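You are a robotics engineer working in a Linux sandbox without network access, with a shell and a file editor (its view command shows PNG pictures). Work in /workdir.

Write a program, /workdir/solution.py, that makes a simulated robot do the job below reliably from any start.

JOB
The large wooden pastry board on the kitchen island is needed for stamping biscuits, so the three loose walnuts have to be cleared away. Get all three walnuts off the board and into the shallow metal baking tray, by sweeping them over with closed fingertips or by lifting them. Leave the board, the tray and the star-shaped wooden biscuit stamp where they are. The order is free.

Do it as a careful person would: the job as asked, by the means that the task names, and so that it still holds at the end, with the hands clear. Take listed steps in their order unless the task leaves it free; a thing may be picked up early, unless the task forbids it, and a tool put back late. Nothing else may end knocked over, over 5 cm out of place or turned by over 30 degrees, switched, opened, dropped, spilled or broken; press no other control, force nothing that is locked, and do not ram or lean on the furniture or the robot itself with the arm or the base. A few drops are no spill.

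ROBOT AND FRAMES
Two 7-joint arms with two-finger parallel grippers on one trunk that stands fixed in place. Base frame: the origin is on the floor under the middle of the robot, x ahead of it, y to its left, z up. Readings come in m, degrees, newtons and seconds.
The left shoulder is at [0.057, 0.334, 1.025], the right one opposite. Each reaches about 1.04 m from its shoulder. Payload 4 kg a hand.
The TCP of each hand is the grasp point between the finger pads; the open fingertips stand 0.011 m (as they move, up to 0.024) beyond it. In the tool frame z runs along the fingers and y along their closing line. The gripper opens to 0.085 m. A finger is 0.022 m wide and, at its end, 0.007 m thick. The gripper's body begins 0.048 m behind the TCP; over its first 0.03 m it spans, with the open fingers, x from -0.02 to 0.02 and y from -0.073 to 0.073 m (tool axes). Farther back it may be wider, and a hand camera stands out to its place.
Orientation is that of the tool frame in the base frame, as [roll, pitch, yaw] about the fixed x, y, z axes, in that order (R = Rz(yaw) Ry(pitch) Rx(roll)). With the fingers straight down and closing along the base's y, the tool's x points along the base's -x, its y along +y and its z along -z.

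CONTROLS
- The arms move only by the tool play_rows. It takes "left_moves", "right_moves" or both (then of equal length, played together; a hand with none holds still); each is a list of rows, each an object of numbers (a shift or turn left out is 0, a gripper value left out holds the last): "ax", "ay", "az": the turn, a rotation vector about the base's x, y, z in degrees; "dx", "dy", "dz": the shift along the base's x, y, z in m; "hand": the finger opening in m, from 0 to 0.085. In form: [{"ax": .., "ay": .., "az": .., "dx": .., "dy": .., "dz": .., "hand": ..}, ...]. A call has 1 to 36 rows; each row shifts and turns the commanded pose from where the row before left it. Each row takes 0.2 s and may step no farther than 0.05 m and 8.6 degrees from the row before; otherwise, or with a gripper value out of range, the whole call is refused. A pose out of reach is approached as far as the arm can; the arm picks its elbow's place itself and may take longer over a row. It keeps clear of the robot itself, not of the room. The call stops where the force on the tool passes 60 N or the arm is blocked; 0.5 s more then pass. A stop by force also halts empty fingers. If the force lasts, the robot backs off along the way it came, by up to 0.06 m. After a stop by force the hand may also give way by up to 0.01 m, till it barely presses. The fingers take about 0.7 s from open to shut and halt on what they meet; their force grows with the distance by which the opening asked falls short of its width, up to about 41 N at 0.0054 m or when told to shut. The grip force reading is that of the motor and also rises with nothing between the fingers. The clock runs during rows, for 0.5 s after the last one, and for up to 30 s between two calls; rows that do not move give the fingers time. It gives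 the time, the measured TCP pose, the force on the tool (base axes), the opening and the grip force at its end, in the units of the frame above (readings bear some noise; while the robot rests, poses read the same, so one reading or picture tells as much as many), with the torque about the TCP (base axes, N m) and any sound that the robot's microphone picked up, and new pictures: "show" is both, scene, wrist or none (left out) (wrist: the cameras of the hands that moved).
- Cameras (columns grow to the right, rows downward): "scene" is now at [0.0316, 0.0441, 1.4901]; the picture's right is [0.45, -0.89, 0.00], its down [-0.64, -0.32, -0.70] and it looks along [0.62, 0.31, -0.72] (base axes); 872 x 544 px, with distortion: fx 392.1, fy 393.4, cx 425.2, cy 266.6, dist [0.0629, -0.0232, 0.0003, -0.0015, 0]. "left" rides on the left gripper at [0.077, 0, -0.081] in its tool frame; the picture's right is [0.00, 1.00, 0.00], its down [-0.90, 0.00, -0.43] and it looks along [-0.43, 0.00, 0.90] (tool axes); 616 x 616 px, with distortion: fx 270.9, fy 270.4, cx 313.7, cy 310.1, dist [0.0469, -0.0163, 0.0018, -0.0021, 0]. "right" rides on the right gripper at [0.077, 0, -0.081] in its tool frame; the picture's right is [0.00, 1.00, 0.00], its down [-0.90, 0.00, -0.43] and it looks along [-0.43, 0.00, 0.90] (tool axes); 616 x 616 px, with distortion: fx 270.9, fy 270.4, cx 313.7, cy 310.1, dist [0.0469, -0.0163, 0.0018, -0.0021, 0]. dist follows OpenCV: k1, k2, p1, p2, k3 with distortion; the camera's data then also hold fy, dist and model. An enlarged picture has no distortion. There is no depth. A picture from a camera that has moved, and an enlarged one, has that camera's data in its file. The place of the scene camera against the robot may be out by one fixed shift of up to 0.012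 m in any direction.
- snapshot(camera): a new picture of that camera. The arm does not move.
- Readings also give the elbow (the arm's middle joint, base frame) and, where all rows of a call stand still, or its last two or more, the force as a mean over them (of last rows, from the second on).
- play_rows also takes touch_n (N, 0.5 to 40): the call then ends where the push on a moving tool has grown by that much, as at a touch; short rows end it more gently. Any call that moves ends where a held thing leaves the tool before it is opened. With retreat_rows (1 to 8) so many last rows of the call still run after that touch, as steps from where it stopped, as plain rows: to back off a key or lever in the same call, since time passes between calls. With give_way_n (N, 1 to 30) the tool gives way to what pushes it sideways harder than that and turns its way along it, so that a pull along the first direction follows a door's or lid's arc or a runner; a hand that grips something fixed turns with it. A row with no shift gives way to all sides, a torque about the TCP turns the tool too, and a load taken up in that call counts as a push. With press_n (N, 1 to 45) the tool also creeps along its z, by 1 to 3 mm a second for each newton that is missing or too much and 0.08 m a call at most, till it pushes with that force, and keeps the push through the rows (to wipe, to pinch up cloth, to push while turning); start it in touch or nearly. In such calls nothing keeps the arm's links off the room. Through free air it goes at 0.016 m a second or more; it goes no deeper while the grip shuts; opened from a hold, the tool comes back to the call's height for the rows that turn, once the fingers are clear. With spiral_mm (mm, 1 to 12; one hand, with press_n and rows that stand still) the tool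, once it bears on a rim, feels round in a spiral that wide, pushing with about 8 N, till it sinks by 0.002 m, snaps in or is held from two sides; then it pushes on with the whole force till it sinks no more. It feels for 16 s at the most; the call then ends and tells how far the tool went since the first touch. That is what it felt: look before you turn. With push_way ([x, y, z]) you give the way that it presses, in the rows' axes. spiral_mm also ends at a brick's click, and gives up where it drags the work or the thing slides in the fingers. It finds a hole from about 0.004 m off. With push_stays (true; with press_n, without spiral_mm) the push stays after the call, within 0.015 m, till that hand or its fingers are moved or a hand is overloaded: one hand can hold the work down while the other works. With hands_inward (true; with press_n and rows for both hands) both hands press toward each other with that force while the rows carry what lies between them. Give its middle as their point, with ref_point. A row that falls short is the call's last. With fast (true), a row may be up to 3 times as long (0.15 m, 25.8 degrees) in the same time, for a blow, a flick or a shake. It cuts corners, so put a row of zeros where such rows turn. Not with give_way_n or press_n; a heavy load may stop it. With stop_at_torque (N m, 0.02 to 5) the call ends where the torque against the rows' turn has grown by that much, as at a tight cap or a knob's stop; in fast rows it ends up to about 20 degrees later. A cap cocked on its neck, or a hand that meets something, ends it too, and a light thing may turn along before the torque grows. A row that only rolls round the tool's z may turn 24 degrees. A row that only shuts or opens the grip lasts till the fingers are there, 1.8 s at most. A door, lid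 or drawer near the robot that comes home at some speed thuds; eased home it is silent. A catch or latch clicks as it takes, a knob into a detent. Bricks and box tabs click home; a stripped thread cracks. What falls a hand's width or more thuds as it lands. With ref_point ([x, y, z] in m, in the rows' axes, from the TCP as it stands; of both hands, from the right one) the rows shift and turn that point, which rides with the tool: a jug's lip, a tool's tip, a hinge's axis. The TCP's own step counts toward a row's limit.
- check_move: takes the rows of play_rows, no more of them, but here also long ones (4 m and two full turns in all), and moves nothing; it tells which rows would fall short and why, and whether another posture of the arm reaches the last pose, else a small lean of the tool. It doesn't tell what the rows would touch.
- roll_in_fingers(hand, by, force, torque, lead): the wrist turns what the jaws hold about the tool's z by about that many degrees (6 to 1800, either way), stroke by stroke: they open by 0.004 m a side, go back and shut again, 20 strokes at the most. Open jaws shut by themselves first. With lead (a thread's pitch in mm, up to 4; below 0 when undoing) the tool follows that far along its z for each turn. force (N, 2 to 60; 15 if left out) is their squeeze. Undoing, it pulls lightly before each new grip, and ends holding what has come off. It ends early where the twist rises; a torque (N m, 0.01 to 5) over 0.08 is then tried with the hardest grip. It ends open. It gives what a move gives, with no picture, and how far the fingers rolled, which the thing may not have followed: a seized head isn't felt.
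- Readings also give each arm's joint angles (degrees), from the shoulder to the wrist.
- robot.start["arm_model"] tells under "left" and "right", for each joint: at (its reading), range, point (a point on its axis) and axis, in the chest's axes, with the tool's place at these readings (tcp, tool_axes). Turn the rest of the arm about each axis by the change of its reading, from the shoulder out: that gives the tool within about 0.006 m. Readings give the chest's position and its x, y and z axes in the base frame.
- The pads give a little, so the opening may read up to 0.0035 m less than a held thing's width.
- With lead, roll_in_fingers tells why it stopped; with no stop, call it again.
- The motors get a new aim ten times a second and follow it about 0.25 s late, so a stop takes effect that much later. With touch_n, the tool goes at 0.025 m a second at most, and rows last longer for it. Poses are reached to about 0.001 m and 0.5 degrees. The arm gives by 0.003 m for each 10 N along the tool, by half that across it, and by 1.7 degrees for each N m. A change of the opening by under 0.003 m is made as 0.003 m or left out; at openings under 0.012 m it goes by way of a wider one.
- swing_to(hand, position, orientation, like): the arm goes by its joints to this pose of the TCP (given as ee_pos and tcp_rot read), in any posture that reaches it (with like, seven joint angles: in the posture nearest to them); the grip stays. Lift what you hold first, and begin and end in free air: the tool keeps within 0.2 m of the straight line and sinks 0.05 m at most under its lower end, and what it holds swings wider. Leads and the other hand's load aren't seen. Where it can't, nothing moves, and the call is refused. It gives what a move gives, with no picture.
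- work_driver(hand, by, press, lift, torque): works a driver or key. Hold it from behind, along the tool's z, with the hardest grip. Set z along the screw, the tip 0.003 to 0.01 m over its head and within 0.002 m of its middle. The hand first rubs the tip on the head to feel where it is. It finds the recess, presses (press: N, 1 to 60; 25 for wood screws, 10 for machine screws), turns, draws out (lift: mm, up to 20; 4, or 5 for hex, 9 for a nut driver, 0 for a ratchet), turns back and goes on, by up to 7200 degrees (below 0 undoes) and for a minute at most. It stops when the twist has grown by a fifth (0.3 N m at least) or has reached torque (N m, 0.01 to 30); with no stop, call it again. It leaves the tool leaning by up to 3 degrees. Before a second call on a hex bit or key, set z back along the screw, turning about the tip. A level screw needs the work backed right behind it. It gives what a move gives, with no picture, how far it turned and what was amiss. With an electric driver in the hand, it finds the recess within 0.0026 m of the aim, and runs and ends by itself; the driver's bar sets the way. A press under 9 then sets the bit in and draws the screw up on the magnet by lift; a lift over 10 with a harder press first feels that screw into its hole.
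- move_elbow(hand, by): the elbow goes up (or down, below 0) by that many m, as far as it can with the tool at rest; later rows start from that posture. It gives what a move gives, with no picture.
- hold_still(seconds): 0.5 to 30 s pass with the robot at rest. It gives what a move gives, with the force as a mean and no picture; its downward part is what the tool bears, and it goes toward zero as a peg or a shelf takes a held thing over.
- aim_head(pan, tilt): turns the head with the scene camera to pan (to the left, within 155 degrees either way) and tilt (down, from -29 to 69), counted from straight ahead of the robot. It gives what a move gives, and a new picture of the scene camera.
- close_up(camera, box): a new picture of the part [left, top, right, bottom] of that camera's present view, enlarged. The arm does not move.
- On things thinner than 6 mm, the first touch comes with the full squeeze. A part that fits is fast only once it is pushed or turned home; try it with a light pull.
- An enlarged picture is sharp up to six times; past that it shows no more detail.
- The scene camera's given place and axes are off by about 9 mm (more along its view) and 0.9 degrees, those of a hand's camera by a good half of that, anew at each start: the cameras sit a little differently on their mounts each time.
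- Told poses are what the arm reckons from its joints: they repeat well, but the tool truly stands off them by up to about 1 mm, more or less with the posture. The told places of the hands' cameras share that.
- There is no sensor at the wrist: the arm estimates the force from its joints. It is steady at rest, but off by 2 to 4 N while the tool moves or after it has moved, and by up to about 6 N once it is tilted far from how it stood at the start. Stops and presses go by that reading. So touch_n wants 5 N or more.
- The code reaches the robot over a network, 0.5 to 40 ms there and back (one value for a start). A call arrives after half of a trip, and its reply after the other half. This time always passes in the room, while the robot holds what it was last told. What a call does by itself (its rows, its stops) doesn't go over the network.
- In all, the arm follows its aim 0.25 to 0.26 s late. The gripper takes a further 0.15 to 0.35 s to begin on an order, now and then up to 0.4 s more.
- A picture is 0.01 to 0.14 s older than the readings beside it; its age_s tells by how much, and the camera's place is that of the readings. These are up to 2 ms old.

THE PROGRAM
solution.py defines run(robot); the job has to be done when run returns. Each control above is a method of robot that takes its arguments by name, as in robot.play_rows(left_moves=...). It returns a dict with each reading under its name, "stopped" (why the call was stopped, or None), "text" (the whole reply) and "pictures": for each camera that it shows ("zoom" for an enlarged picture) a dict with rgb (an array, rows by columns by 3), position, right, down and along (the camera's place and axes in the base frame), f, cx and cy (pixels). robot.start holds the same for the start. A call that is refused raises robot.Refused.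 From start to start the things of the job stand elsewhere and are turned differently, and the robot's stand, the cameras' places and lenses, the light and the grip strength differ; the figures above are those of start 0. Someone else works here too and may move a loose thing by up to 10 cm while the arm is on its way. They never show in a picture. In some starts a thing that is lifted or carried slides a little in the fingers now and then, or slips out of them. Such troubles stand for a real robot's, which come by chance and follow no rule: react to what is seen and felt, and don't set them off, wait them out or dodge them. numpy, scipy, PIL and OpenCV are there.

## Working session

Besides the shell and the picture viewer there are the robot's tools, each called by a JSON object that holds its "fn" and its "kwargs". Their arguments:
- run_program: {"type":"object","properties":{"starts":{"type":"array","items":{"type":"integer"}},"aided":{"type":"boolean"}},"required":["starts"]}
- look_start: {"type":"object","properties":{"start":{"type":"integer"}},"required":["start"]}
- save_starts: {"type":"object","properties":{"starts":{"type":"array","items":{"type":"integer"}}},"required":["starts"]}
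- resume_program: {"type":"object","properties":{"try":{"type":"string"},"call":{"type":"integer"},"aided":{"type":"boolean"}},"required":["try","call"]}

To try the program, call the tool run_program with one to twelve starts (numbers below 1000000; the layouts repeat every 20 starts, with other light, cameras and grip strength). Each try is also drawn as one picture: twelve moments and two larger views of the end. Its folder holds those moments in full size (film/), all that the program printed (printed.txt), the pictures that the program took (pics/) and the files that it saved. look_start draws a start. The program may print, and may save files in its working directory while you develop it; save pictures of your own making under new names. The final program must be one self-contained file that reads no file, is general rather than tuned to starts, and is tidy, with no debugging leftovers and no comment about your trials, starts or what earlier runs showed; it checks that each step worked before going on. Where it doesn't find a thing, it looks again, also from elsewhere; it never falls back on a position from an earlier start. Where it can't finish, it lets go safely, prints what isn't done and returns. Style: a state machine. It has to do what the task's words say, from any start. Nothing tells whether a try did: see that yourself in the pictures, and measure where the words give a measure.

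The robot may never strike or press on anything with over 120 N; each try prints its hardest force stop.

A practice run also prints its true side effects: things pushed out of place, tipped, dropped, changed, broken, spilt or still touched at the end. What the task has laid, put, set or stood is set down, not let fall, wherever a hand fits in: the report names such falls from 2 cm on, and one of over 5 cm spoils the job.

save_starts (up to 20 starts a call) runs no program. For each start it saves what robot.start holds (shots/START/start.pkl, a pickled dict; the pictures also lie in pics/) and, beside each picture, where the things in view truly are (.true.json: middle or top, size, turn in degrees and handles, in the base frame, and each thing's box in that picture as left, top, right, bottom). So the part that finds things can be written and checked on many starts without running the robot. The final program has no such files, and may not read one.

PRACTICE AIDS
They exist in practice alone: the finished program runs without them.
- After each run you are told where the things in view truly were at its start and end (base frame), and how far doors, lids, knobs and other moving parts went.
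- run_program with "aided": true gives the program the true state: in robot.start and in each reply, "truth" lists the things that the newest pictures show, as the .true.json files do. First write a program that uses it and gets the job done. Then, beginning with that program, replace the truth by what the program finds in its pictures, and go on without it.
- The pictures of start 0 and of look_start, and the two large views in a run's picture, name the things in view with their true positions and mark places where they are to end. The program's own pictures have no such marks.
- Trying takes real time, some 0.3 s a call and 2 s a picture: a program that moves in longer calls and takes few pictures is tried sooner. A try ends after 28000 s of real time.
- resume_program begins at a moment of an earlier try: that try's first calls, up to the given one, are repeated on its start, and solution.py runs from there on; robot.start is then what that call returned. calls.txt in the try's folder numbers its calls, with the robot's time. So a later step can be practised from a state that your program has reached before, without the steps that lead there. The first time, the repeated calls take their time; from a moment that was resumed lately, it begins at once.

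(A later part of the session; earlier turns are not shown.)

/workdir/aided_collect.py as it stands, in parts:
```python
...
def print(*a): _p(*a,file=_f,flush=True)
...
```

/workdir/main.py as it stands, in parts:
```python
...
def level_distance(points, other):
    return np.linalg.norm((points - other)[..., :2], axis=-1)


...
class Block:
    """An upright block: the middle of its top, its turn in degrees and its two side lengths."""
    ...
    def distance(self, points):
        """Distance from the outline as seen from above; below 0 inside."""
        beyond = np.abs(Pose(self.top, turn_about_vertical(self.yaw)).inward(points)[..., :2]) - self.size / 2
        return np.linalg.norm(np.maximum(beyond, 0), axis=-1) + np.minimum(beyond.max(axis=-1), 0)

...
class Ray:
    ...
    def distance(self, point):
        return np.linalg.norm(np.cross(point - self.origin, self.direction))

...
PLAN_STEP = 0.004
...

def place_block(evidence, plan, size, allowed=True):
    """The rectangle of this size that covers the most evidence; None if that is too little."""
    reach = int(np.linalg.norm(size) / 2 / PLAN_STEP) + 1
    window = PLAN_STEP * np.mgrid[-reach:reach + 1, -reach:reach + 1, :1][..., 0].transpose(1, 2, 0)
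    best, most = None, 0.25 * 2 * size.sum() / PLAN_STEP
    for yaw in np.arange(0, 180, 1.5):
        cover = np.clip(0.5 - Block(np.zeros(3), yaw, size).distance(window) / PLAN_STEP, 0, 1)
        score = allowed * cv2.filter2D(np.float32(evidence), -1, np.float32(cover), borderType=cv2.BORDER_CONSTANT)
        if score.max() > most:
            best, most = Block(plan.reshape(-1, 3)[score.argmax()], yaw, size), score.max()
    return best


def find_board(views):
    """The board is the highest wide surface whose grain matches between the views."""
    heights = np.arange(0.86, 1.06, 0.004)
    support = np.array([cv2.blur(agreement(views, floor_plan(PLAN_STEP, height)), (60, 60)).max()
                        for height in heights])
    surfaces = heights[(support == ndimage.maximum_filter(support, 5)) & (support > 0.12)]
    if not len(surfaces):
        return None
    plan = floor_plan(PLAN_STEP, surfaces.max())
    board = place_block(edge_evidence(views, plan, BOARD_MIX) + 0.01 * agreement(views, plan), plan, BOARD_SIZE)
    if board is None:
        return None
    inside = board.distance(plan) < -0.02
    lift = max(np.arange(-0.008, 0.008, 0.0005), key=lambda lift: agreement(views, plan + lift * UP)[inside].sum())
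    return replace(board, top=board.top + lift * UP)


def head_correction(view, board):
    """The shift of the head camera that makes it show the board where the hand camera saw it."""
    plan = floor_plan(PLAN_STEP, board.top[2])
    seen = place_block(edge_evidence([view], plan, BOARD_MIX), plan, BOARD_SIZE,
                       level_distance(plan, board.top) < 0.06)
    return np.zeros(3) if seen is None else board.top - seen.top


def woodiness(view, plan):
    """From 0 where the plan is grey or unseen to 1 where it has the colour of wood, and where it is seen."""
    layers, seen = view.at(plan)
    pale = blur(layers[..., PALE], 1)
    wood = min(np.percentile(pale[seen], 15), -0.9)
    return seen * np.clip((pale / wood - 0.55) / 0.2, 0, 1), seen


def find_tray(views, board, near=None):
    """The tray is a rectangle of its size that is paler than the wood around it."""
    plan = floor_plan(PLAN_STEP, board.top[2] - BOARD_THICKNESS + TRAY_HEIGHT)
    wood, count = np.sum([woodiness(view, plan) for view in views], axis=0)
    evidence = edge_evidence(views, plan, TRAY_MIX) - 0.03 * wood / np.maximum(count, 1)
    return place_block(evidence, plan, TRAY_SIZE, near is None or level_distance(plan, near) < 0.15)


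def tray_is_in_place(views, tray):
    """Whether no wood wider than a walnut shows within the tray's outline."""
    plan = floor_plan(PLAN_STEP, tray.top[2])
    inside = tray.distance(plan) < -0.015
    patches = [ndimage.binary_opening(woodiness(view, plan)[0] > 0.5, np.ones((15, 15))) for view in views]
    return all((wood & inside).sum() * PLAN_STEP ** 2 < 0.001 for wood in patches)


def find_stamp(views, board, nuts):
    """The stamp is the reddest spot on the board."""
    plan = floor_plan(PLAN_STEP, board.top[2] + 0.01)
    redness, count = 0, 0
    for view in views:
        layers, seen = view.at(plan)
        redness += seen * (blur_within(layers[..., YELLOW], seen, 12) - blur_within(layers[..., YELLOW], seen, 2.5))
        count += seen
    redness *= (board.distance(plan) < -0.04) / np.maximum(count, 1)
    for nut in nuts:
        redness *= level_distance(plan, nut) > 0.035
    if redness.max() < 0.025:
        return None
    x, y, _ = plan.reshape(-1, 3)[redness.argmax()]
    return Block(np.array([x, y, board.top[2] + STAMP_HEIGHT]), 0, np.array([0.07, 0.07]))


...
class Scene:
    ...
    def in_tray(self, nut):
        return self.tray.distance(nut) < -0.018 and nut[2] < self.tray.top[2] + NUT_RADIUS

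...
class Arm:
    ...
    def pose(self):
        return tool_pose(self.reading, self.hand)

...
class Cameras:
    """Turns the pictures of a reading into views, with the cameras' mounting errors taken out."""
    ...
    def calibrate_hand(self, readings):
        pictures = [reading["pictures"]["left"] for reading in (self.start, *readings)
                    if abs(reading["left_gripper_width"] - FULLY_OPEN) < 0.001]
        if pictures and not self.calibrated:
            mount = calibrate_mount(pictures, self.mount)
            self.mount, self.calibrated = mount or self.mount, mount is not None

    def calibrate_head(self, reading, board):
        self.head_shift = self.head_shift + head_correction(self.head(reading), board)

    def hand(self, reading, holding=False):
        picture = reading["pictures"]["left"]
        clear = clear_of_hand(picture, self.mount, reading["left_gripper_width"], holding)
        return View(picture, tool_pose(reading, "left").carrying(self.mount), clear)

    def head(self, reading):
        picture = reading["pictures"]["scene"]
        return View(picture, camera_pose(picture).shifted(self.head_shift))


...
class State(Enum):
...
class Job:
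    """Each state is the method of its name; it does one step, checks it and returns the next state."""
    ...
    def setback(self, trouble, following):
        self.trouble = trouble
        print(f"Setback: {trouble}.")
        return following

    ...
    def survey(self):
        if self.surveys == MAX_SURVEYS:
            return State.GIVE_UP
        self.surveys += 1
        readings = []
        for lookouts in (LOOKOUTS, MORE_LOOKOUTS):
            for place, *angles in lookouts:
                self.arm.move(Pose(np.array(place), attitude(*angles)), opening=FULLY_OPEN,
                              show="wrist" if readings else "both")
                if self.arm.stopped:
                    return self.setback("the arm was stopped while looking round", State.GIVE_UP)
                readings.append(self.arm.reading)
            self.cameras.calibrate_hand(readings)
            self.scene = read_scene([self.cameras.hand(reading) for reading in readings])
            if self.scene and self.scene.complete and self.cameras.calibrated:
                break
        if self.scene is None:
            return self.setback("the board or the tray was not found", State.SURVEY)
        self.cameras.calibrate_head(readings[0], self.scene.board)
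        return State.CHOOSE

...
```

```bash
            return State.GIVE_UP
        self.carries += 1
        self.spot = plan_spot(self.grasp, self.scene)
        lifted, over_spot = plan_carry(self.grasp, self.arm.pose, self.spot, self.scene)
        arrived = (self.arm.move(lifted, step=0.008) and self.holding
                   and self.arm.move(over_spot, step=0.02, show="both"))
        if not self.holding:
            return self.setback("the walnut left the fingers", State.WITHDRAW)
        if not arrived:
            return self.setback("the hand did not get over the tray", State.CARRY)
        return State.CHECK_TRAY

    def check_tray(self):
        scene = self.scene
        views = [self.cameras.hand(self.arm.reading, holding=True), self.cameras.head(self.arm.reading)]
        if tray_is_in_place(views, scene.tray):
            return State.SET_DOWN
        tray = find_tray(views, scene.board, near=scene.tray.top)
        if tray is None:
            return self.setback("the tray was not found under the hand", State.CARRY)
        shift = tray.top - scene.tray.top
        scene.nuts = [nut + shift if scene.in_tray(nut) else nut for nut in scene.nuts]
        scene.tray = tray
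        if np.linalg.norm(shift) < 0.02:
            return State.SET_DOWN
        return self.setback("the tray is not where it was seen", State.CARRY)

    def set_down(self):
        resting = self.grasp.holding_at(self.spot)
        self.arm.move(resting.shifted(-0.016 * UP), step=0.003, touch_n=5)
        if not self.holding:
            return self.setback("the walnut left the fingers", State.WITHDRAW)
        if not self.arm.stopped or self.arm.pose.position[2] > resting.position[2] + 0.012:
            self.scene.nuts.append(self.spot)
            return self.setback("the walnut did not meet the floor of the tray", State.CARRY)
        return State.RELEASE

    def release(self):
        opening = min(max(self.arm.opening + 0.02, 0.05), FULLY_OPEN)
        self.arm.set_fingers(opening)
        if self.arm.opening < opening - 0.008:
            self.arm.set_fingers(opening)
        return State.WITHDRAW

    def withdraw(self):
        self.arm.move(self.arm.pose.backed_off(0.06).shifted(0.06 * UP), step=0.02)
        if self.arm.stopped:
            return self.setback("the hand could not draw back", State.GIVE_UP)
        return State.SURVEY

    def give_up(self):
        placed = sum(self.scene.in_tray(nut) for nut in self.scene.nuts) if self.scene else 0
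        print(f"Not done: {placed} of the {NUT_COUNT} walnuts were last seen in the tray; {self.trouble}.")
        if self.holding:
            self.arm.move(self.arm.pose.shifted(-0.1 * UP), step=0.004, touch_n=5)
            self.release()
            self.withdraw()
        return State.END


def run(robot):
    Job(robot).run()
EOF
cat > v1.py <<'EOF'
import pickle,glob,time,numpy as np
from main import *
np.set_printoptions(precision=1,suppress=True,linewidth=200)
def things(r,name): return [t for t in r.get('truth',[]) if t['name']==name]
for d in sorted(glob.glob('runs/00[34]_*')):
    log=pickle.load(open(d+'/log.pkl','rb'));C=Cameras(log[0][1])
    R=[r for n,r in log if n.startswith('survey')];C.calibrate_hand(R);t=time.time()
    s=read_scene([C.hand(r) for r in R]);C.calibrate_head(R[0],s.board)
    W=np.array([t['centre'] for r in R for t in things(r,'walnut')]);ST=[t for n,r in log for t in things(r,'star biscuit stamp')][0]
    print(d[-2:],C.calibrated,s.complete,'nuts',*[(n-W[np.linalg.norm(W-n,axis=1).argmin()])*1e3 for n in s.nuts],'stamp',s.stamp and (s.stamp.top-ST['centre'])[:2]*1e3,'head',C.head_shift*1e3,'%.1fs'%(time.time()-t))
    o=[]
    for n,r in log:
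        if n=='carry' and things(r,'baking tray'):
            T=things(r,'baking tray')[0];tr=Block(np.r_[T['centre'][:2],s.tray.top[2]],T['yaw'],TRAY_SIZE);V=[C.hand(r,True),C.head(r)]
            off=[replace(tr,top=tr.top+.045*np.array([np.cos(a),np.sin(a),0])) for a in np.radians([0,90,180,270])]
            f=find_tray(V,s.board,near=off[0].top)
            o.append('%d/%s/%s'%(tray_is_in_place(V,tr),''.join(str(int(tray_is_in_place(V,x))) for x in off),f and round(level_distance(f.top,tr.top)*1e3)))
    print('    tray',*o)
    o=[]
    for n,r in log:
        if n in('pre','down'):
            p=np.array(r['left_ee_pos']);w=min((np.array(t['centre']) for t in things(r,'walnut')),key=lambda w:np.linalg.norm(np.cross(w-p,tool_pose(r,'left').axes[:,2])))
            v=C.hand(r);g=sight_nut(v,w+[.003,-.003,0]);e=sight_nut(v,w+[.055,0,0])
            o.append('%s %.2f(%.2f) %.0f'%(n[0],g.outline,e.outline,np.linalg.norm(g.at_height(w[2])-w)*1e3))
    print('    ',' | '.join(o))
EOF
python v1.py
```

```text
t1 True True nuts [ 0.5  4.3 -0.5] [ 2.7  1.5 -0.5] [ 0.9  3.1 -1.5] stamp [1. 2.] head [20. 12.  0.] 7.1s
    tray 0/0000/24 0/0000/29 0/0000/29
     p 0.35(0.01) 1 | d 0.27(0.02) 1 | p 0.32(0.03) 2 | d 0.32(0.02) 2 | p 0.27(0.03) 3 | d 0.24(0.02) 2
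14 True True nuts [-2.4  2.7  2. ] [-0.8  0.5  1. ] [-1.2  1.4  2. ] stamp [-3. -4.] head [ 16. -12.   0.] 7.1s
    tray 1/0000/9 1/0000/9 1/0000/9
     p 0.30(0.02) 2 | d 0.33(0.02) 2 | p 0.34(0.02) 1 | d 0.27(0.02) 1 | p 0.26(0.04) 0 | d 0.22(0.03) 1
19 True True nuts [-0.4  2.7 -0.5] [-0.3  1.2 -0.5] [-0.7 -1.  -1.5] stamp [-1.  3.] head [12. -8.  0.] 6.7s
    tray 1/0000/5 1/0000/5 1/0000/5
     p 0.36(0.02) 1 | d 0.26(0.01) 2 | p 0.29(0.03) 2 | d 0.26(0.03) 2 | p 0.27(0.03) 1 | d 0.22(0.03) 2
t9 True True nuts [0.4 3.8 0.5] [-0.6  2.7  0.5] [-1.   2.4 -0.5] stamp [-2.  8.] head [-8. -8.  0.] 6.6s
    tray 1/0010/23 1/1010/23 1/1010/23
     p 0.29(0.02) 1 | d 0.25(0.04) 2 | p 0.32(0.01) 0 | d 0.29(0.02) 1 | p 0.30(0.04) 2 | d 0.26(0.03) 4
20 True False nuts [-1.2  4.  -1. ] [-1.1  1.8 -1. ] [-0.9 -0.  -2. ] stamp [-3.  1.] head [-16.  -8.   0.] 6.3s
    tray 0/0000/28 0/0000/30 0/0000/33 0/0000/33
     p 0.30(0.01) 1 | d 0.25(0.02) 2 | p 0.27(0.03) 1 | d 0.20(0.04) 2 | p 0.33(0.00) 1 | d 0.28(0.02) 1 | p 0.27(0.03) 2 | d 0.21(0.03) 1
24 True True nuts [-2.9  5.7 -3. ] [-1.5  5.5 -3. ] [-2.2  2.2 -4. ] stamp [-3.  3.] head [20. 32.  0.] 6.8s
    tray 1/0000/6 1/0000/4 1/0000/4 1/0000/4
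     p 0.37(0.01) 2 | d 0.30(0.02) 1 | p 0.23(0.02) 4 | d 0.26(0.02) 1 | p 0.31(0.02) 3 | d 0.26(0.02) 3 | p 0.26(0.04) 4 | d 0.21(0.02) 4
27 True True nuts [-2.   0.9  0.5] [-1.8  3.1  0.5] [-2.7 -1.8 -0.5] stamp [-4.  4.] head [-4. 12.  0.] 6.6s
    tray 1/0010/20 1/0010/17 1/0010/16 1/1010/91 1/0010/17 1/0010/20
     p 0.33(0.01) 1 | d 0.28(0.02) 2 | p 0.29(0.02) 2 | d 0.31(0.04) 2 | p 0.25(0.04) 2 | d 0.17(0.06) 0 | p 0.40(0.07) 1 | d 0.38(0.06) 2 | p 0.28(0.02) 2 | d 0.22(0.03) 2 | p 0.27(0.04) 2 | d 0.23(0.03) 4
33 True True nuts [-1.2  3.2  0. ] [-0.9  0.4 -1. ] [-1.   2.6  0. ] stamp [-3.  3.] head [36. -4.  0.] 5.8s
    tray 1/0000/14 1/0000/11 1/0000/11 1/0000/11
     p 0.34(0.01) 2 | d 0.26(0.02) 1 | p 0.23(0.01) 2 | d 0.27(0.01) 0 | p 0.30(0.02) 2 | d 0.27(0.02) 2 | p 0.28(0.03) 2 | d 0.22(0.01) 3
35 True True nuts [-3.4  4.9  2. ] [-3.5  2.7  2. ] [-2.   1.6  1. ] stamp [-4.  6.] head [ 8. -4.  0.] 7.0s
    tray 1/0000/9 1/0000/11 1/0000/7 1/0000/7
     p 0.30(0.01) 2 | d 0.35(0.02) 1 | p 0.26(0.03) 2 | d 0.24(0.04) 3 | p 0.34(0.01) 1 | d 0.27(0.01) 0 | p 0.28(0.03) 1 | d 0.24(0.01) 1
37 True True nuts [-1.9  3.7 -0.5] [ 0.2  2.7 -0.5] [-1.1  2.7 -1.5] stamp [-3.  4.] head [12. 16.  0.] 6.8s
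    tray 1/0000/11 1/0000/9 1/0000/9 1/0000/9
     p 0.36(0.00) 0 | d 0.23(0.01) 1 | p 0.31(0.02) 0 | d 0.31(0.03) 1 | p 0.30(0.02) 2 | d 0.36(0.02) 1 | p 0.23(0.04) 2 | d 0.23(0.02) 2
42 True True nuts [0.  1.9 2. ] [0.9 0.  1. ] [0.3 3.  2. ] stamp [-1.  1.] head [-20. -12.   0.] 6.6s
    tray 1/0000/8 1/0010/11 1/0010/11 1/0010/11
     p 0.29(0.02) 1 | d 0.29(0.02) 1 | p 0.29(0.04) 1 | d 0.24(0.05) 2 | p 0.36(0.01) 0 | d 0.26(0.02) 1 | p 0.28(0.04) 1 | d 0.24(0.02) 2
48 True True nuts [ 0.2  2.3 -2.5] [ 0.5  2.8 -2.5] [-0.3  1.2 -3.5] stamp [0. 0.] head [-4. -8.  0.] 6.3s
    tray 1/0000/11 1/0000/12 1/0000/10 1/0000/12 1/0000/14 1/0000/13 1/0000/13
     p 0.31(0.02) 1 | d 0.18(0.02) 2 | p 0.30(0.02) 1 | d 0.23(0.03) 1 | p 0.19(0.03) 3 | d 0.21(0.04) 2 | p 0.27(0.03) 2 | d 0.25(0.03) 2 | p 0.24(0.06) 1 | d 0.21(0.04) 2 | p 0.26(0.01) 2 | d 0.23(0.02) 2 | p 0.27(0.04) 2 | d 0.27(0.02) 3
51 True True nuts [ 2.1  2.4 -1.5] [ 2.4  1.9 -1.5] [ 1.9  1.4 -2.5] stamp [ 3. -2.] head [20.  8.  0.] 5.9s
    tray 1/1010/19 1/1010/22 1/1010/27 1/1010/34 1/1010/28 1/1010/24 1/0010/6
     p 0.31(0.01) 2 | d 0.25(0.02) 2 | p 0.28(0.03) 3 | d 0.22(0.04) 2 | p 0.25(0.04) 2 | d 0.25(0.03) 1 | p 0.24(0.05) 2 | d 0.22(0.06) 1 | p 0.30(0.07) 1 | d 0.36(0.08) 1 | p 0.30(0.08) 2 | d 0.28(0.08) 2 | p 0.33(0.02) 1 | d 0.27(0.04) 1 | p 0.25(0.04) 4 | d 0.24(0.02) 4
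56 True True nuts [ 1.9  0.2 -0.5] [1.9 1.5 0.5] [2.5 3.1 0.5] stamp [-1.  1.] head [ 8. -4.  0.] 5.5s
    tray 1/0000/11 1/0010/13 1/0010/3 1/0010/8 1/1010/5 1/0010/5 1/0010/1
     p 0.29(0.02) 1 | d 0.22(0.02) 1 | p 0.30(0.04) 1 | d 0.26(0.04) 2 | p 0.20(0.06) 1 | d 0.19(0.05) 4 | p 0.24(0.05) 2 | d 0.21(0.06) 2 | p 0.33(0.02) 6 | d 0.28(0.01) 4 | p 0.27(0.02) 1 | d 0.21(0.02) 2 | p 0.21(0.02) 1 | d 0.15(0.02) 4
```

```bash
cd /workdir && python - <<'EOF'
s=open('main.py').read()
def cut(s,a,b,new=''):
    i=s.index(a);j=s.index(b,i);return s[:i]+new+s[j:]
s=cut(s,'def place_block','def find_board','''def place_block(evidence, plan, size, near=None):
    """The rectangle of this size that covers the most evidence, sooner near a given place; None if unclear."""
    reach = int(np.linalg.norm(size) / 2 / PLAN_STEP) + 1
    window = PLAN_STEP * np.mgrid[-reach:reach + 1, -reach:reach + 1, :1][..., 0].transpose(1, 2, 0)
    per_outline_cell = np.float32(evidence * PLAN_STEP / (2 * size.sum()))
    doubt = 0 if near is None else 0.6 * level_distance(plan, near)
    best, most = None, 0.2
    for yaw in np.arange(0, 180, 1.5):
        cover = np.clip(0.5 - Block(np.zeros(3), yaw, size).distance(window) / PLAN_STEP, 0, 1)
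        score = cv2.filter2D(per_outline_cell, -1, np.float32(cover), borderType=cv2.BORDER_CONSTANT) - doubt
        if score.max() > most:
            best, most = Block(plan.reshape(-1, 3)[score.argmax()], yaw, size), score.max()
    return best


''')
s=cut(s,'def head_correction','def woodiness')
s=cut(s,'def tray_is_in_place','def find_stamp')
s=s.replace("TRAY_SIZE, near is None or level_distance(plan, near) < 0.15)","TRAY_SIZE, near)")
s=cut(s,'    def calibrate_head','    def hand(','''    def calibrate_head(self, reading, scene):
        """Shift the head camera so that it shows the tray where the hand camera saw it."""
        tray = find_tray([self.head(reading)], scene.board, near=scene.tray.top)
        if tray and level_distance(tray.top, scene.tray.top) < 0.06:
            self.head_shift = self.head_shift + scene.tray.top - tray.top

''')
s=s.replace("calibrate_head(readings[0], self.scene.board)","calibrate_head(readings[0], self.scene)")
s=cut(s,'        if tray_is_in_place(views','    def set_down','''        tray = find_tray(views, scene.board, near=scene.tray.top)
        if tray is None:
            return self.setback("the tray was not found under the hand", State.CARRY)
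        shift = tray.top - scene.tray.top
        if np.linalg.norm(shift) < 0.02 and tray.distance(self.spot) < -0.045:
            return State.SET_DOWN
        scene.nuts = [nut + shift if scene.in_tray(nut) else nut for nut in scene.nuts]
        scene.tray = tray
        return self.setback("the tray is not where it was seen", State.CARRY)

''')
open('main.py','w').write(s)
EOF
cat > v2.py <<'EOF'
import pickle,glob,time,numpy as np
from main import *
np.set_printoptions(precision=1,suppress=True,linewidth=200)
def things(r,name): return [t for t in r.get('truth',[]) if t['name']==name]
for d in sorted(glob.glob('runs/00[34]_*')):
    log=pickle.load(open(d+'/log.pkl','rb'));C=Cameras(log[0][1])
    R=[r for n,r in log if n.startswith('survey')];C.calibrate_hand(R);t=time.time()
    V=[C.hand(r) for r in R];b=find_board(V);s=Scene(b,find_tray(V,b),None,[],True);C.calibrate_head(R[0],s)
    o=[]
    for n,r in log:
        if n=='carry' and things(r,'baking tray'):
            T=things(r,'baking tray')[0];c=np.array(T['centre']);V=[C.hand(r,True),C.head(r)]
            F=[find_tray(V,b,near=c+x) for x in ([0,0,0],[.1,0,0],[-.1,0,0],[0,.1,0])]
            o.append('/'.join(str(f and round(level_distance(f.top,c)*1e3)) for f in F))
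    print(d[-2:],C.head_shift*1e3,*o,flush=True)
EOF
python v2.py
```

```text
t1 [-4. 16.  0.] 1/1/1/1 1/1/1/1 1/1/1/1
14 [ 8. -4.  0.] 4/4/4/4 4/4/4/4 4/4/4/4
19 [  8. -12.   0.] 2/2/2/2 2/2/2/2 2/2/2/2
t9 [-32.  -8.   0.] 1/1/1/1 6/4/6/6 4/4/4/4
20 [  4. -24.   0.] 2/2/2/2 4/4/4/4 4/8/8/8 8/8/8/8
24 [12. 40.  0.] 5/5/5/5 8/8/8/8 8/8/8/8 8/8/8/8
27 [-28.   8.   0.] 4/4/4/4 8/8/8/8 8/8/8/8 13/67/13/13 9/9/9/9 6/6/6/6
33 [20. -4.  0.] 5/5/5/5 5/5/5/5 3/3/3/3 3/3/6/6
35 [-4.  0.  0.] 4/4/4/4 2/2/2/2 5/5/5/5 5/5/5/5
37 [ 4. 20.  0.] 4/4/4/4 1/1/1/1 1/1/1/1 1/1/1/1
42 [-16. -12.   0.] 4/4/4/4 7/7/7/7 7/7/7/8 7/7/7/7
48 [-16.  -4.   0.] 3/3/3/3 5/5/5/5 10/10/10/10 6/6/6/6 10/10/10/10 6/6/6/6 6/6/6/6
51 [4. 4. 0.] 2/2/2/2 6/6/6/7 12/12/12/12 17/17/17/17 5/5/181/5 7/11/7/7 5/5/5/5
56 [0. 0. 0.] 2/2/2/2 4/4/4/4 4/4/6/6 5/5/5/5 3/3/3/3 6/6/6/6 3/3/3/3
```

```bash
cd /workdir && cat > tail.py <<'EOF'


# ---- practice-only recorder
import pickle as _pickle
class _Rec:
    def __init__(s, robot):
        s._r = robot; s.start = robot.start; s.Refused = robot.Refused; s.log = [('start', robot.start)]; s.state = ''
        s.f = open('trace.txt', 'w')
    def __getattr__(s, name):
        def call(**k):
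            r = getattr(s._r, name)(**k); s.log.append((s.state, r))
            print('   ', len(s.log) - 1, name, r.get('time_s'), r.get('left_ee_pos'), r.get('left_tcp_rot'), 'F', r.get('left_ft_force'), 'w', r.get('left_gripper_width'), r.get('left_finger_force'), r.get('stopped'),
                  [l for l in r['text'].split('\n') if not l.startswith(('left', 'right', 'chest', 'head', 'time_s', 'truth', 'stopped'))][:3] or '', file=s.f, flush=True)
            return r
        return call
def _wrap(job, rec):
    for st in State:
        n = st.name.lower()
        if hasattr(job, n):
            def w(f=getattr(job, n), n=n):
                rec.state = n; print(n, file=rec.f); out = f()
                if n == 'survey' and job.scene:
                    sc = job.scene; print('      board', sc.board.top.round(3), sc.board.yaw, 'tray', sc.tray.top.round(3), sc.tray.yaw, 'stamp', sc.stamp and sc.stamp.top.round(3), 'nuts', *[x.round(3) for x in sc.nuts], sc.complete, job.cameras.calibrated, file=rec.f)
                if n in ('choose', 'approach', 'reach') and job.grasp:
                    g = job.grasp; print('      nut', g.nut.round(4), 'cost', round(g.cost, 2), 'z', g.pose.axes[:, 2].round(2), 'y', g.pose.axes[:, 1].round(2), g.opening, file=rec.f)
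                if n == 'carry': print('      spot', job.spot.round(3), file=rec.f)
                return out
            setattr(job, n, w)
def run(robot):
    rec = _Rec(robot); job = Job(rec); _wrap(job, rec)
    if '_hook' in globals(): _hook(job, rec)
    try: job.run()
    finally: _pickle.dump(rec.log, open('log.pkl', 'wb'))
EOF
cat main.py tail.py > solution.py; python -c "import solution"; df -h /workdir | tail -1; du -sh runs
```

```text
/dev/vda        252G  2.8G   79G   4% /
1.3G	runs
```

{"fn": "run_program", "kwargs": {"starts": [101,107,119]}}

```text
start 101: the program ran to its end; ended at 144 s after 46 calls; force stops 0; side effects: none; picture: runs/005_start101/film.png
truly, at the start (base frame, m): walnut middle [0.627, -0.115, 0.979], turned -90.0 degrees; baking tray middle [0.694, 0.211, 0.944], turned 119.0 degrees; walnut middle [0.757, -0.135, 0.978], turned -90.0 degrees; walnut middle [0.667, -0.225, 0.978], turned -90.0 degrees; pastry board middle [0.777, -0.285, 0.949], turned -90.0 degrees
truly, at the end (base frame, m): walnut middle [0.691, 0.208, 0.955], turned -59.0 degrees; baking tray middle [0.694, 0.211, 0.944], turned 119.0 degrees; walnut middle [0.693, 0.287, 0.954], turned -60.0 degrees; walnut middle [0.77, 0.198, 0.954], turned -57.0 degrees; pastry board middle [0.777, -0.285, 0.949], turned -90.0 degrees; sugar pot middle [0.339, -0.62, 1.139], turned -85.0 degrees; star biscuit stamp middle [0.837, -0.338, 0.988], turned -90.0 degrees
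truly, parts that move: island upper right drawer slides from 0 (shut) to 440 (open) mm: 0 at the start, 0 to 0 on the way, 0 at the end; island upper left drawer slides from 0 (shut) to 440 (open) mm: 0 at the start, 0 to 0 on the way, 0 at the end
Done: all three walnuts lie in the tray.

start 107: the program ran to its end; ended at 264 s after 81 calls; force stops 0; side effects: none; picture: runs/005_start107/film.png
truly, at the start (base frame, m): walnut middle [0.484, -0.065, 0.979], turned -90.0 degrees; baking tray middle [0.55, 0.228, 0.944], turned -1.0 degrees; walnut middle [0.614, -0.085, 0.978], turned -90.0 degrees; walnut middle [0.524, -0.175, 0.978], turned -90.0 degrees; pastry board middle [0.634, -0.235, 0.949], turned -90.0 degrees; star biscuit stamp middle [0.694, -0.288, 0.988], turned -90.0 degrees; biscuit barrel middle [0.531, -0.605, 1.172], turned -145.0 degrees; boiled sweet middle [0.669, -0.55, 1.122], turned 67.0 degrees; boiled sweet middle [0.677, -0.546, 1.109], turned 6.0 degrees
truly, at the end (base frame, m): walnut middle [0.627, 0.231, 0.955], turned -57.0 degrees; baking tray middle [0.55, 0.228, 0.944], turned -1.0 degrees; walnut middle [0.602, 0.305, 0.954], turned -50.0 degrees; walnut middle [0.587, 0.161, 0.954], turned -67.0 degrees; sugar pot middle [0.289, -0.57, 1.139], turned -85.0 degrees; biscuit barrel lid middle [0.531, -0.605, 1.28], turned -43.0 degrees; biscuit barrel middle [0.531, -0.605, 1.172], turned -145.0 degrees
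truly, parts that move: island upper right drawer slides from 0 (shut) to 440 (open) mm: 0 at the start, 0 to 0 on the way, 0 at the end; island upper left drawer slides from 0 (shut) to 440 (open) mm: 0 at the start, 0 to 0 on the way, 0 at the end
Setback: the walnut did not meet the floor of the tray.
Setback: the walnut did not meet the floor of the tray.
Setback: the walnut did not meet the floor of the tray.
Setback: the walnut did not meet the floor of the tray.
Setback: the walnut did not meet the floor of the tray.
Setback: the walnut did not meet the floor of the tray.
Not done: 5 of the 3 walnuts were last seen in the tray; the walnut did not meet the floor of the tray.

start 119: the program ran to its end; ended at 143 s after 46 calls; force stops 0; side effects: none; picture: runs/005_start119/film.png
truly, at the start (base frame, m): walnut middle [0.525, 0.1, 0.979], turned -90.0 degrees; baking tray middle [0.596, 0.387, 0.944], turned 160.0 degrees; walnut middle [0.655, 0.08, 0.978], turned -90.0 degrees; walnut middle [0.565, -0.01, 0.978], turned -90.0 degrees; pastry board middle [0.675, -0.07, 0.949], turned -90.0 degrees; star biscuit stamp middle [0.735, -0.123, 0.988], turned -90.0 degrees
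truly, at the end (base frame, m): walnut middle [0.595, 0.387, 0.955], turned -57.0 degrees; baking tray middle [0.596, 0.387, 0.944], turned 160.0 degrees; walnut middle [0.674, 0.407, 0.954], turned -59.0 degrees; walnut middle [0.614, 0.308, 0.954], turned -56.0 degrees; star biscuit stamp middle [0.735, -0.123, 0.988], turned -90.0 degrees; pastry board middle [0.675, -0.07, 0.949], turned -90.0 degrees; sugar pot middle [0.289, -0.57, 1.139], turned -85.0 degrees; biscuit barrel lid middle [0.531, -0.605, 1.28], turned -43.0 degrees; biscuit barrel middle [0.531, -0.605, 1.172], turned -145.0 degrees
truly, parts that move: island upper right drawer slides from 0 (shut) to 440 (open) mm: 0 at the start, 0 to 0 on the way, 0 at the end; island upper left drawer slides from 0 (shut) to 440 (open) mm: 0 at the start, 0 to 0 on the way, 0 at the end
Done: all three walnuts lie in the tray.
```

```bash
cd /workdir && cut -c1-260 runs/005_start107/trace.txt | head -120
```

```text
prepare
    1 play_rows 2.8 [0.3421, 0.1579, 1.1923] [-180.0, -0.1, -179.8] F [-1.1, -0.4, 0.4] w 0.0852 0.0 None 
    2 swing_to 10.9 [0.5197, 0.2799, 1.2495] [-179.8, -14.9, -5.3] F [1.0, -2.8, 0.6] w 0.0852 0.2 None 
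    3 aim_head 12.0 [0.5196, 0.2798, 1.2497] [-179.8, -14.9, -5.3] F [0.9, -2.8, 0.7] w 0.0852 0.1 None 
survey
    4 play_rows 13.3 [0.5207, 0.2797, 1.2498] [179.7, -15.0, -4.6] F [-1.8, -1.7, 0.6] w 0.0852 0.1 None 
    5 play_rows 15.8 [0.5598, 0.0808, 1.2307] [-179.7, -22.1, -20.3] F [-1.9, -1.3, -0.9] w 0.0852 0.1 None 
    6 play_rows 18.3 [0.4998, -0.1003, 1.2101] [-179.9, -25.0, -34.8] F [-0.6, -2.6, 0.4] w 0.0852 0.1 None 
    7 play_rows 20.6 [0.6607, -0.0788, 1.1998] [179.6, -42.1, -32.1] F [-0.3, -2.5, -1.7] w 0.0852 0.0 None 
      board [ 0.638 -0.228  0.961] 0.0 tray [0.546 0.232 0.951] 178.5 stamp [ 0.694 -0.28   1.016] nuts [ 0.614 -0.082  0.976] [ 0.525 -0.171  0.976] [ 0.483 -0.065  0.976] True True
choose
      nut [ 0.4834 -0.0647  0.9755] cost 0.0 z [ 0.19 -0.18 -0.97] y [-0.68 -0.73  0.  ] 0.065
approach
    8 play_rows 29.6 [0.4604, -0.0446, 1.1312] [-179.6, -15.2, -42.9] F [1.2, -1.2, 0.7] w 0.0652 0.0 None 
    9 play_rows 31.4 [0.4677, -0.05, 1.0611] [180.0, -14.8, -43.3] F [-1.6, -2.4, -0.4] w 0.0652 0.1 None 
      nut [ 0.4844 -0.0637  0.9755] cost 0.0 z [ 0.19 -0.18 -0.97] y [-0.68 -0.73  0.  ] 0.065
reach
    10 play_rows 35.3 [0.4822, -0.0605, 0.9892] [179.8, -14.9, -42.9] F [0.2, -2.7, 1.6] w 0.0652 0.0 None 
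      nut [ 0.4834 -0.0637  0.9755] cost 0.0 z [ 0.19 -0.18 -0.97] y [-0.68 -0.73  0.  ] 0.065
grip
    11 play_rows 36.6 [0.4822, -0.0605, 0.9895] [179.8, -15.0, -42.9] F [0.2, -2.5, 1.8] w 0.0324 34.5 None 
carry
    12 play_rows 38.2 [0.4823, -0.0614, 1.0047] [179.8, -15.0, -42.9] F [-1.2, -0.9, -2.5] w 0.032 34.9 None 
    13 play_rows 42.5 [0.5427, 0.2338, 1.0039] [-179.8, -15.0, -12.0] F [-1.1, -3.0, -2.5] w 0.032 35.1 None 
      spot [0.546 0.232 0.952]
check_tray
set_down
    14 play_rows 44.3 [0.5423, 0.2335, 1.0001] [-179.8, -15.0, -12.0] F [-0.1, -2.8, -0.5] w 0.032 34.7 stopped in row 4 (left hand): the force on the tool changed by as much as was asked; the commanded pose now lies on the row's line, as far along as the tool
carry
    15 play_rows 45.7 [0.5429, 0.2334, 1.0051] [-179.8, -15.0, -12.0] F [-1.2, -2.5, -0.3] w 0.032 34.7 None 
    16 play_rows 47.8 [0.6227, 0.2323, 1.0036] [179.9, -15.3, -10.2] F [-1.5, -3.5, 0.7] w 0.032 34.4 None 
      spot [0.626 0.232 0.952]
check_tray
set_down
    17 play_rows 52.1 [0.6232, 0.2327, 0.9654] [179.8, -14.8, -10.1] F [0.9, -3.3, 0.9] w 0.032 34.8 stopped in row 17 (left hand): the force on the tool changed by as much as was asked; the commanded pose now lies on the row's line, as far along as the tool g
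release
    18 play_rows 53.4 [0.6232, 0.2327, 0.9654] [179.8, -14.8, -10.1] F [1.1, -3.4, 0.4] w 0.0516 0.1 None 
withdraw
    19 play_rows 55.7 [0.6077, 0.2352, 1.0842] [179.8, -14.9, -10.2] F [-1.6, -1.0, -1.5] w 0.0516 0.2 None 
survey
    20 play_rows 58.2 [0.5202, 0.2805, 1.2501] [-179.9, -14.9, -5.1] F [0.6, -2.3, 0.2] w 0.0852 0.1 None 
    21 play_rows 60.9 [0.56, 0.0798, 1.2294] [-179.9, -22.2, -19.5] F [0.0, -2.0, -1.3] w 0.0852 0.0 None 
    22 play_rows 63.4 [0.5004, -0.1003, 1.2096] [179.9, -24.6, -35.2] F [1.9, -2.1, -0.3] w 0.0852 0.0 None 
    23 play_rows 65.7 [0.6594, -0.0795, 1.2] [-179.9, -42.4, -32.2] F [1.6, -3.9, -0.2] w 0.0852 0.1 None 
      board [ 0.638 -0.228  0.96 ] 0.0 tray [0.546 0.232 0.95 ] 178.5 stamp [ 0.698 -0.28   1.015] nuts [0.627 0.235 0.951] [ 0.526 -0.171  0.975] [ 0.614 -0.082  0.975] True True
choose
      nut [ 0.614  -0.0821  0.975 ] cost 0.0 z [ 0.21 -0.15 -0.97] y [-0.6 -0.8  0. ] 0.065
approach
    24 play_rows 74.3 [0.5899, -0.0637, 1.131] [180.0, -15.1, -36.6] F [1.4, -1.7, -1.2] w 0.0652 0.0 None 
    25 play_rows 76.0 [0.5959, -0.0691, 1.0607] [-179.9, -14.9, -36.5] F [-0.9, -2.8, -0.5] w 0.0652 0.0 None 
      nut [ 0.614  -0.0821  0.975 ] cost 0.0 z [ 0.21 -0.15 -0.97] y [-0.6 -0.8  0. ] 0.065
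reach
    26 play_rows 80.0 [0.6117, -0.0799, 0.9887] [-179.9, -14.8, -37.0] F [0.8, -1.5, 0.2] w 0.0652 0.0 None 
      nut [ 0.613  -0.0821  0.975 ] cost 0.0 z [ 0.21 -0.15 -0.97] y [-0.6 -0.8  0. ] 0.065
grip
    27 play_rows 81.6 [0.6117, -0.0799, 0.9892] [-179.9, -14.9, -37.0] F [0.9, -1.6, 0.5] w 0.0312 34.8 None 
carry
    28 play_rows 83.1 [0.6117, -0.0803, 1.0045] [-179.9, -14.9, -37.0] F [0.9, -1.6, -2.5] w 0.0312 34.5 None 
    29 play_rows 87.6 [0.5437, 0.2329, 1.0039] [179.6, -14.8, -11.7] F [-1.5, -1.5, 1.1] w 0.0312 34.4 None 
      spot [0.546 0.232 0.951]
check_tray
set_down
    30 play_rows 91.9 [0.5442, 0.2329, 0.9655] [179.7, -14.8, -11.8] F [-0.6, -1.2, 1.8] w 0.0312 34.8 stopped in row 16 (left hand): the force on the tool changed by as much as was asked; the commanded pose now lies on the row's line, as far along as the tool
release
    31 play_rows 93.0 [0.5442, 0.2329, 0.9654] [179.7, -14.8, -11.8] F [-0.4, -1.2, 1.2] w 0.0512 0.0 None 
withdraw
    32 play_rows 95.3 [0.5289, 0.2361, 1.0836] [180.0, -15.1, -11.8] F [0.1, -2.5, 0.0] w 0.0512 0.0 None 
survey
    33 play_rows 97.6 [0.5195, 0.2798, 1.2495] [179.8, -15.0, -5.2] F [0.5, -3.2, 0.0] w 0.0852 0.1 None 
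    34 play_rows 100.1 [0.5603, 0.0802, 1.23] [-179.8, -22.0, -19.6] F [-1.2, -2.5, 0.6] w 0.0852 0.0 None 
    35 play_rows 102.6 [0.5008, -0.0997, 1.2099] [180.0, -24.8, -35.3] F [1.5, -2.6, 0.8] w 0.0852 0.1 None 
    36 play_rows 104.9 [0.6594, -0.0799, 1.2] [179.9, -41.7, -31.9] F [-1.8, -3.8, 0.1] w 0.0852 0.0 None 
    37 play_rows 114.1 [0.7398, 0.1004, 1.1991] [-179.8, -42.3, -18.2] F [-1.0, -2.7, 0.8] w 0.0852 0.0 None 
    38 play_rows 117.0 [0.6802, 0.3395, 1.2207] [179.8, -32.3, 0.2] F [1.5, -3.6, -0.4] w 0.0852 0.0 None 
    39 play_rows 119.8 [0.5002, 0.4805, 1.2499] [-179.9, -14.8, 15.0] F [-0.5, -1.2, -0.1] w 0.0852 0.0 None 
    40 play_rows 123.3 [0.4008, 0.1599, 1.2705] [-179.9, -9.9, -15.1] F [-0.7, -1.9, 1.3] w 0.0852 0.1 None 
    41 play_rows 125.8 [0.4304, -0.0404, 1.2498] [179.9, -15.0, -34.6] F [-0.5, -1.3, 0.6] w 0.0852 0.0 None 
      board [ 0.638 -0.228  0.96 ] 0.0 tray [0.546 0.232 0.95 ] 178.5 stamp [ 0.698 -0.28   1.015] nuts [0.628 0.234 0.951] [0.548 0.233 0.951] [ 0.525 -0.171  0.975] True True
choose
      nut [ 0.5249 -0.1709  0.975 ] cost 0.0 z [ 0.18 -0.19 -0.97] y [-0.73 -0.68  0.  ] 0.065
approach
    42 play_rows 141.9 [0.5041, -0.1484, 1.1301] [179.8, -15.1, -47.3] F [-1.7, -0.1, 1.1] w 0.0652 0.0 None 
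    43 play_rows 143.7 [0.5091, -0.154, 1.0615] [179.7, -15.1, -47.3] F [-0.7, -2.2, 0.6] w 0.0652 0.1 None 
      nut [ 0.5249 -0.1719  0.975 ] cost 0.0 z [ 0.18 -0.19 -0.97] y [-0.73 -0.68  0.  ] 0.065
reach
    44 play_rows 147.7 [0.5229, -0.1699, 0.9891] [-179.5, -15.0, -47.0] F [0.5, -2.0, 0.8] w 0.0652 0.0 None 
      nut [ 0.5238 -0.1708  0.975 ] cost 0.0 z [ 0.18 -0.19 -0.97] y [-0.73 -0.68  0.  ] 0.065
grip
    45 play_rows 149.1 [0.5229, -0.1699, 0.9893] [-179.5, -15.0, -47.0] F [0.5, -1.9, 1.0] w 0.0316 34.6 None 
carry
    46 play_rows 150.6 [0.5231, -0.1698, 1.0039] [-179.5, -15.0, -47.0] F [-1.7, -1.7, -1.5] w 0.0316 35.3 None 
    47 play_rows 155.1 [0.5826, 0.1634, 1.0034] [179.8, -14.9, -18.1] F [0.5, -2.4, 0.9] w 0.0312 35.2 None 
      spot [0.586 0.162 0.951]
check_tray
set_down
    48 play_rows 159.6 [0.5825, 0.1641, 0.964] [179.8, -14.9, -18.1] F [-0.4, -2.2, 2.2] w 0.0312 34.9 stopped in row 17 (left hand): the force on the tool changed by as much as was asked; the commanded pose now lies on the row's line, as far along as the tool
release
    49 play_rows 160.9 [0.5825, 0.1641, 0.9639] [179.8, -14.9, -18.1] F [0.0, -2.5, 1.6] w 0.0512 0.0 None 
withdraw
    50 play_rows 163.2 [0.5683, 0.1684, 1.0817] [179.8, -14.9, -18.1] F [0.2, -2.2, -1.6] w 0.0516 0.0 None 
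survey
    51 play_rows 165.7 [0.5191, 0.2797, 1.2503] [-179.7, -15.1, -4.9] F [0.2, -1.9, -1.2] w 0.0852 0.1 None 
    52 play_rows 168.2 [0.5599, 0.08, 1.2292] [-179.8, -22.0, -19.9] F [-0.8, -1.4, 1.5] w 0.0852 0.0 None 
    53 play_rows 170.7 [0.4998, -0.0998, 1.2104] [179.6, -24.9, -35.0] F [-0.7, -0.4, -0.2] w 0.0852 0.0 None 
    54 play_rows 173.0 [0.6603, -0.0797, 1.2009] [-179.8, -42.4, -32.2] F [0.2, -2.1, -0.5] w 0.0852 0.0 None 
    55 play_rows 181.9 [0.7404, 0.1, 1.1993] [180.0, -41.5, -18.1] F [-0.6, -3.6, -1.2] w 0.0852 0.1 None 
    56 play_rows 184.8 [0.6799, 0.3402, 1.2197] [-179.9, -32.2, 0.0] F [0.2, -4.2, 0.5] w 0.0852 0.1 None 
    57 play_rows 187.5 [0.4997, 0.4797, 1.2507] [180.0, -15.2, 15.2] F [0.4, -1.0, 0.7] w 0.0852 0.0 None 
    58 play_rows 191.1 [0.4003, 0.1613, 1.2696] [180.0, -9.9, -15.2] F [0.2, -1.7, 1.2] w 0.0852 0.1 None 
    59 play_rows 193.6 [0.4298, -0.0408, 1.2506] [-179.8, -14.8, -34.8] F [0.3, -0.4, 1.1] w 0.0852 0.2 None 
      board [ 0.65  -0.256  0.944] 0.0 tray [0.562 0.236 0.934] 178.5 stamp [ 0.698 -0.296  0.999] nuts [0.549 0.233 0.954] [0.627 0.234 0.953] [0.587 0.166 0.952] True True
choose
      nut [0.5486 0.2335 0.9536] cost 0.0 z [ 0.25 -0.05 -0.97] y [-0.2  -0.98  0.  ] 0.065
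approach
    60 play_rows 211.0 [0.5189, 0.2405, 1.1079] [179.7, -14.8, -11.7] F [0.0, -4.9, 1.4] w 0.0652 0.1 None 
    61 play_rows 212.7 [0.5264, 0.2371, 1.0399] [-179.6, -15.1, -11.4] F [0.1, -3.0, 1.0] w 0.0652 0.0 None 
      nut [0.5476 0.2325 0.9536] cost 0.0 z [ 0.25 -0.05 -0.97] y [-0.2  -0.98  0.  ] 0.065
reach
    62 play_rows 216.8 [0.5446, 0.2336, 0.9672] [-179.9, -15.2, -11.7] F [-1.0, -1.4, 0.6] w 0.0652 0.0 None 
      nut [0.5476 0.2315 0.9536] cost 0.0 z [ 0.25 -0.05 -0.97] y [-0.2  -0.98  0.  ] 0.065
```

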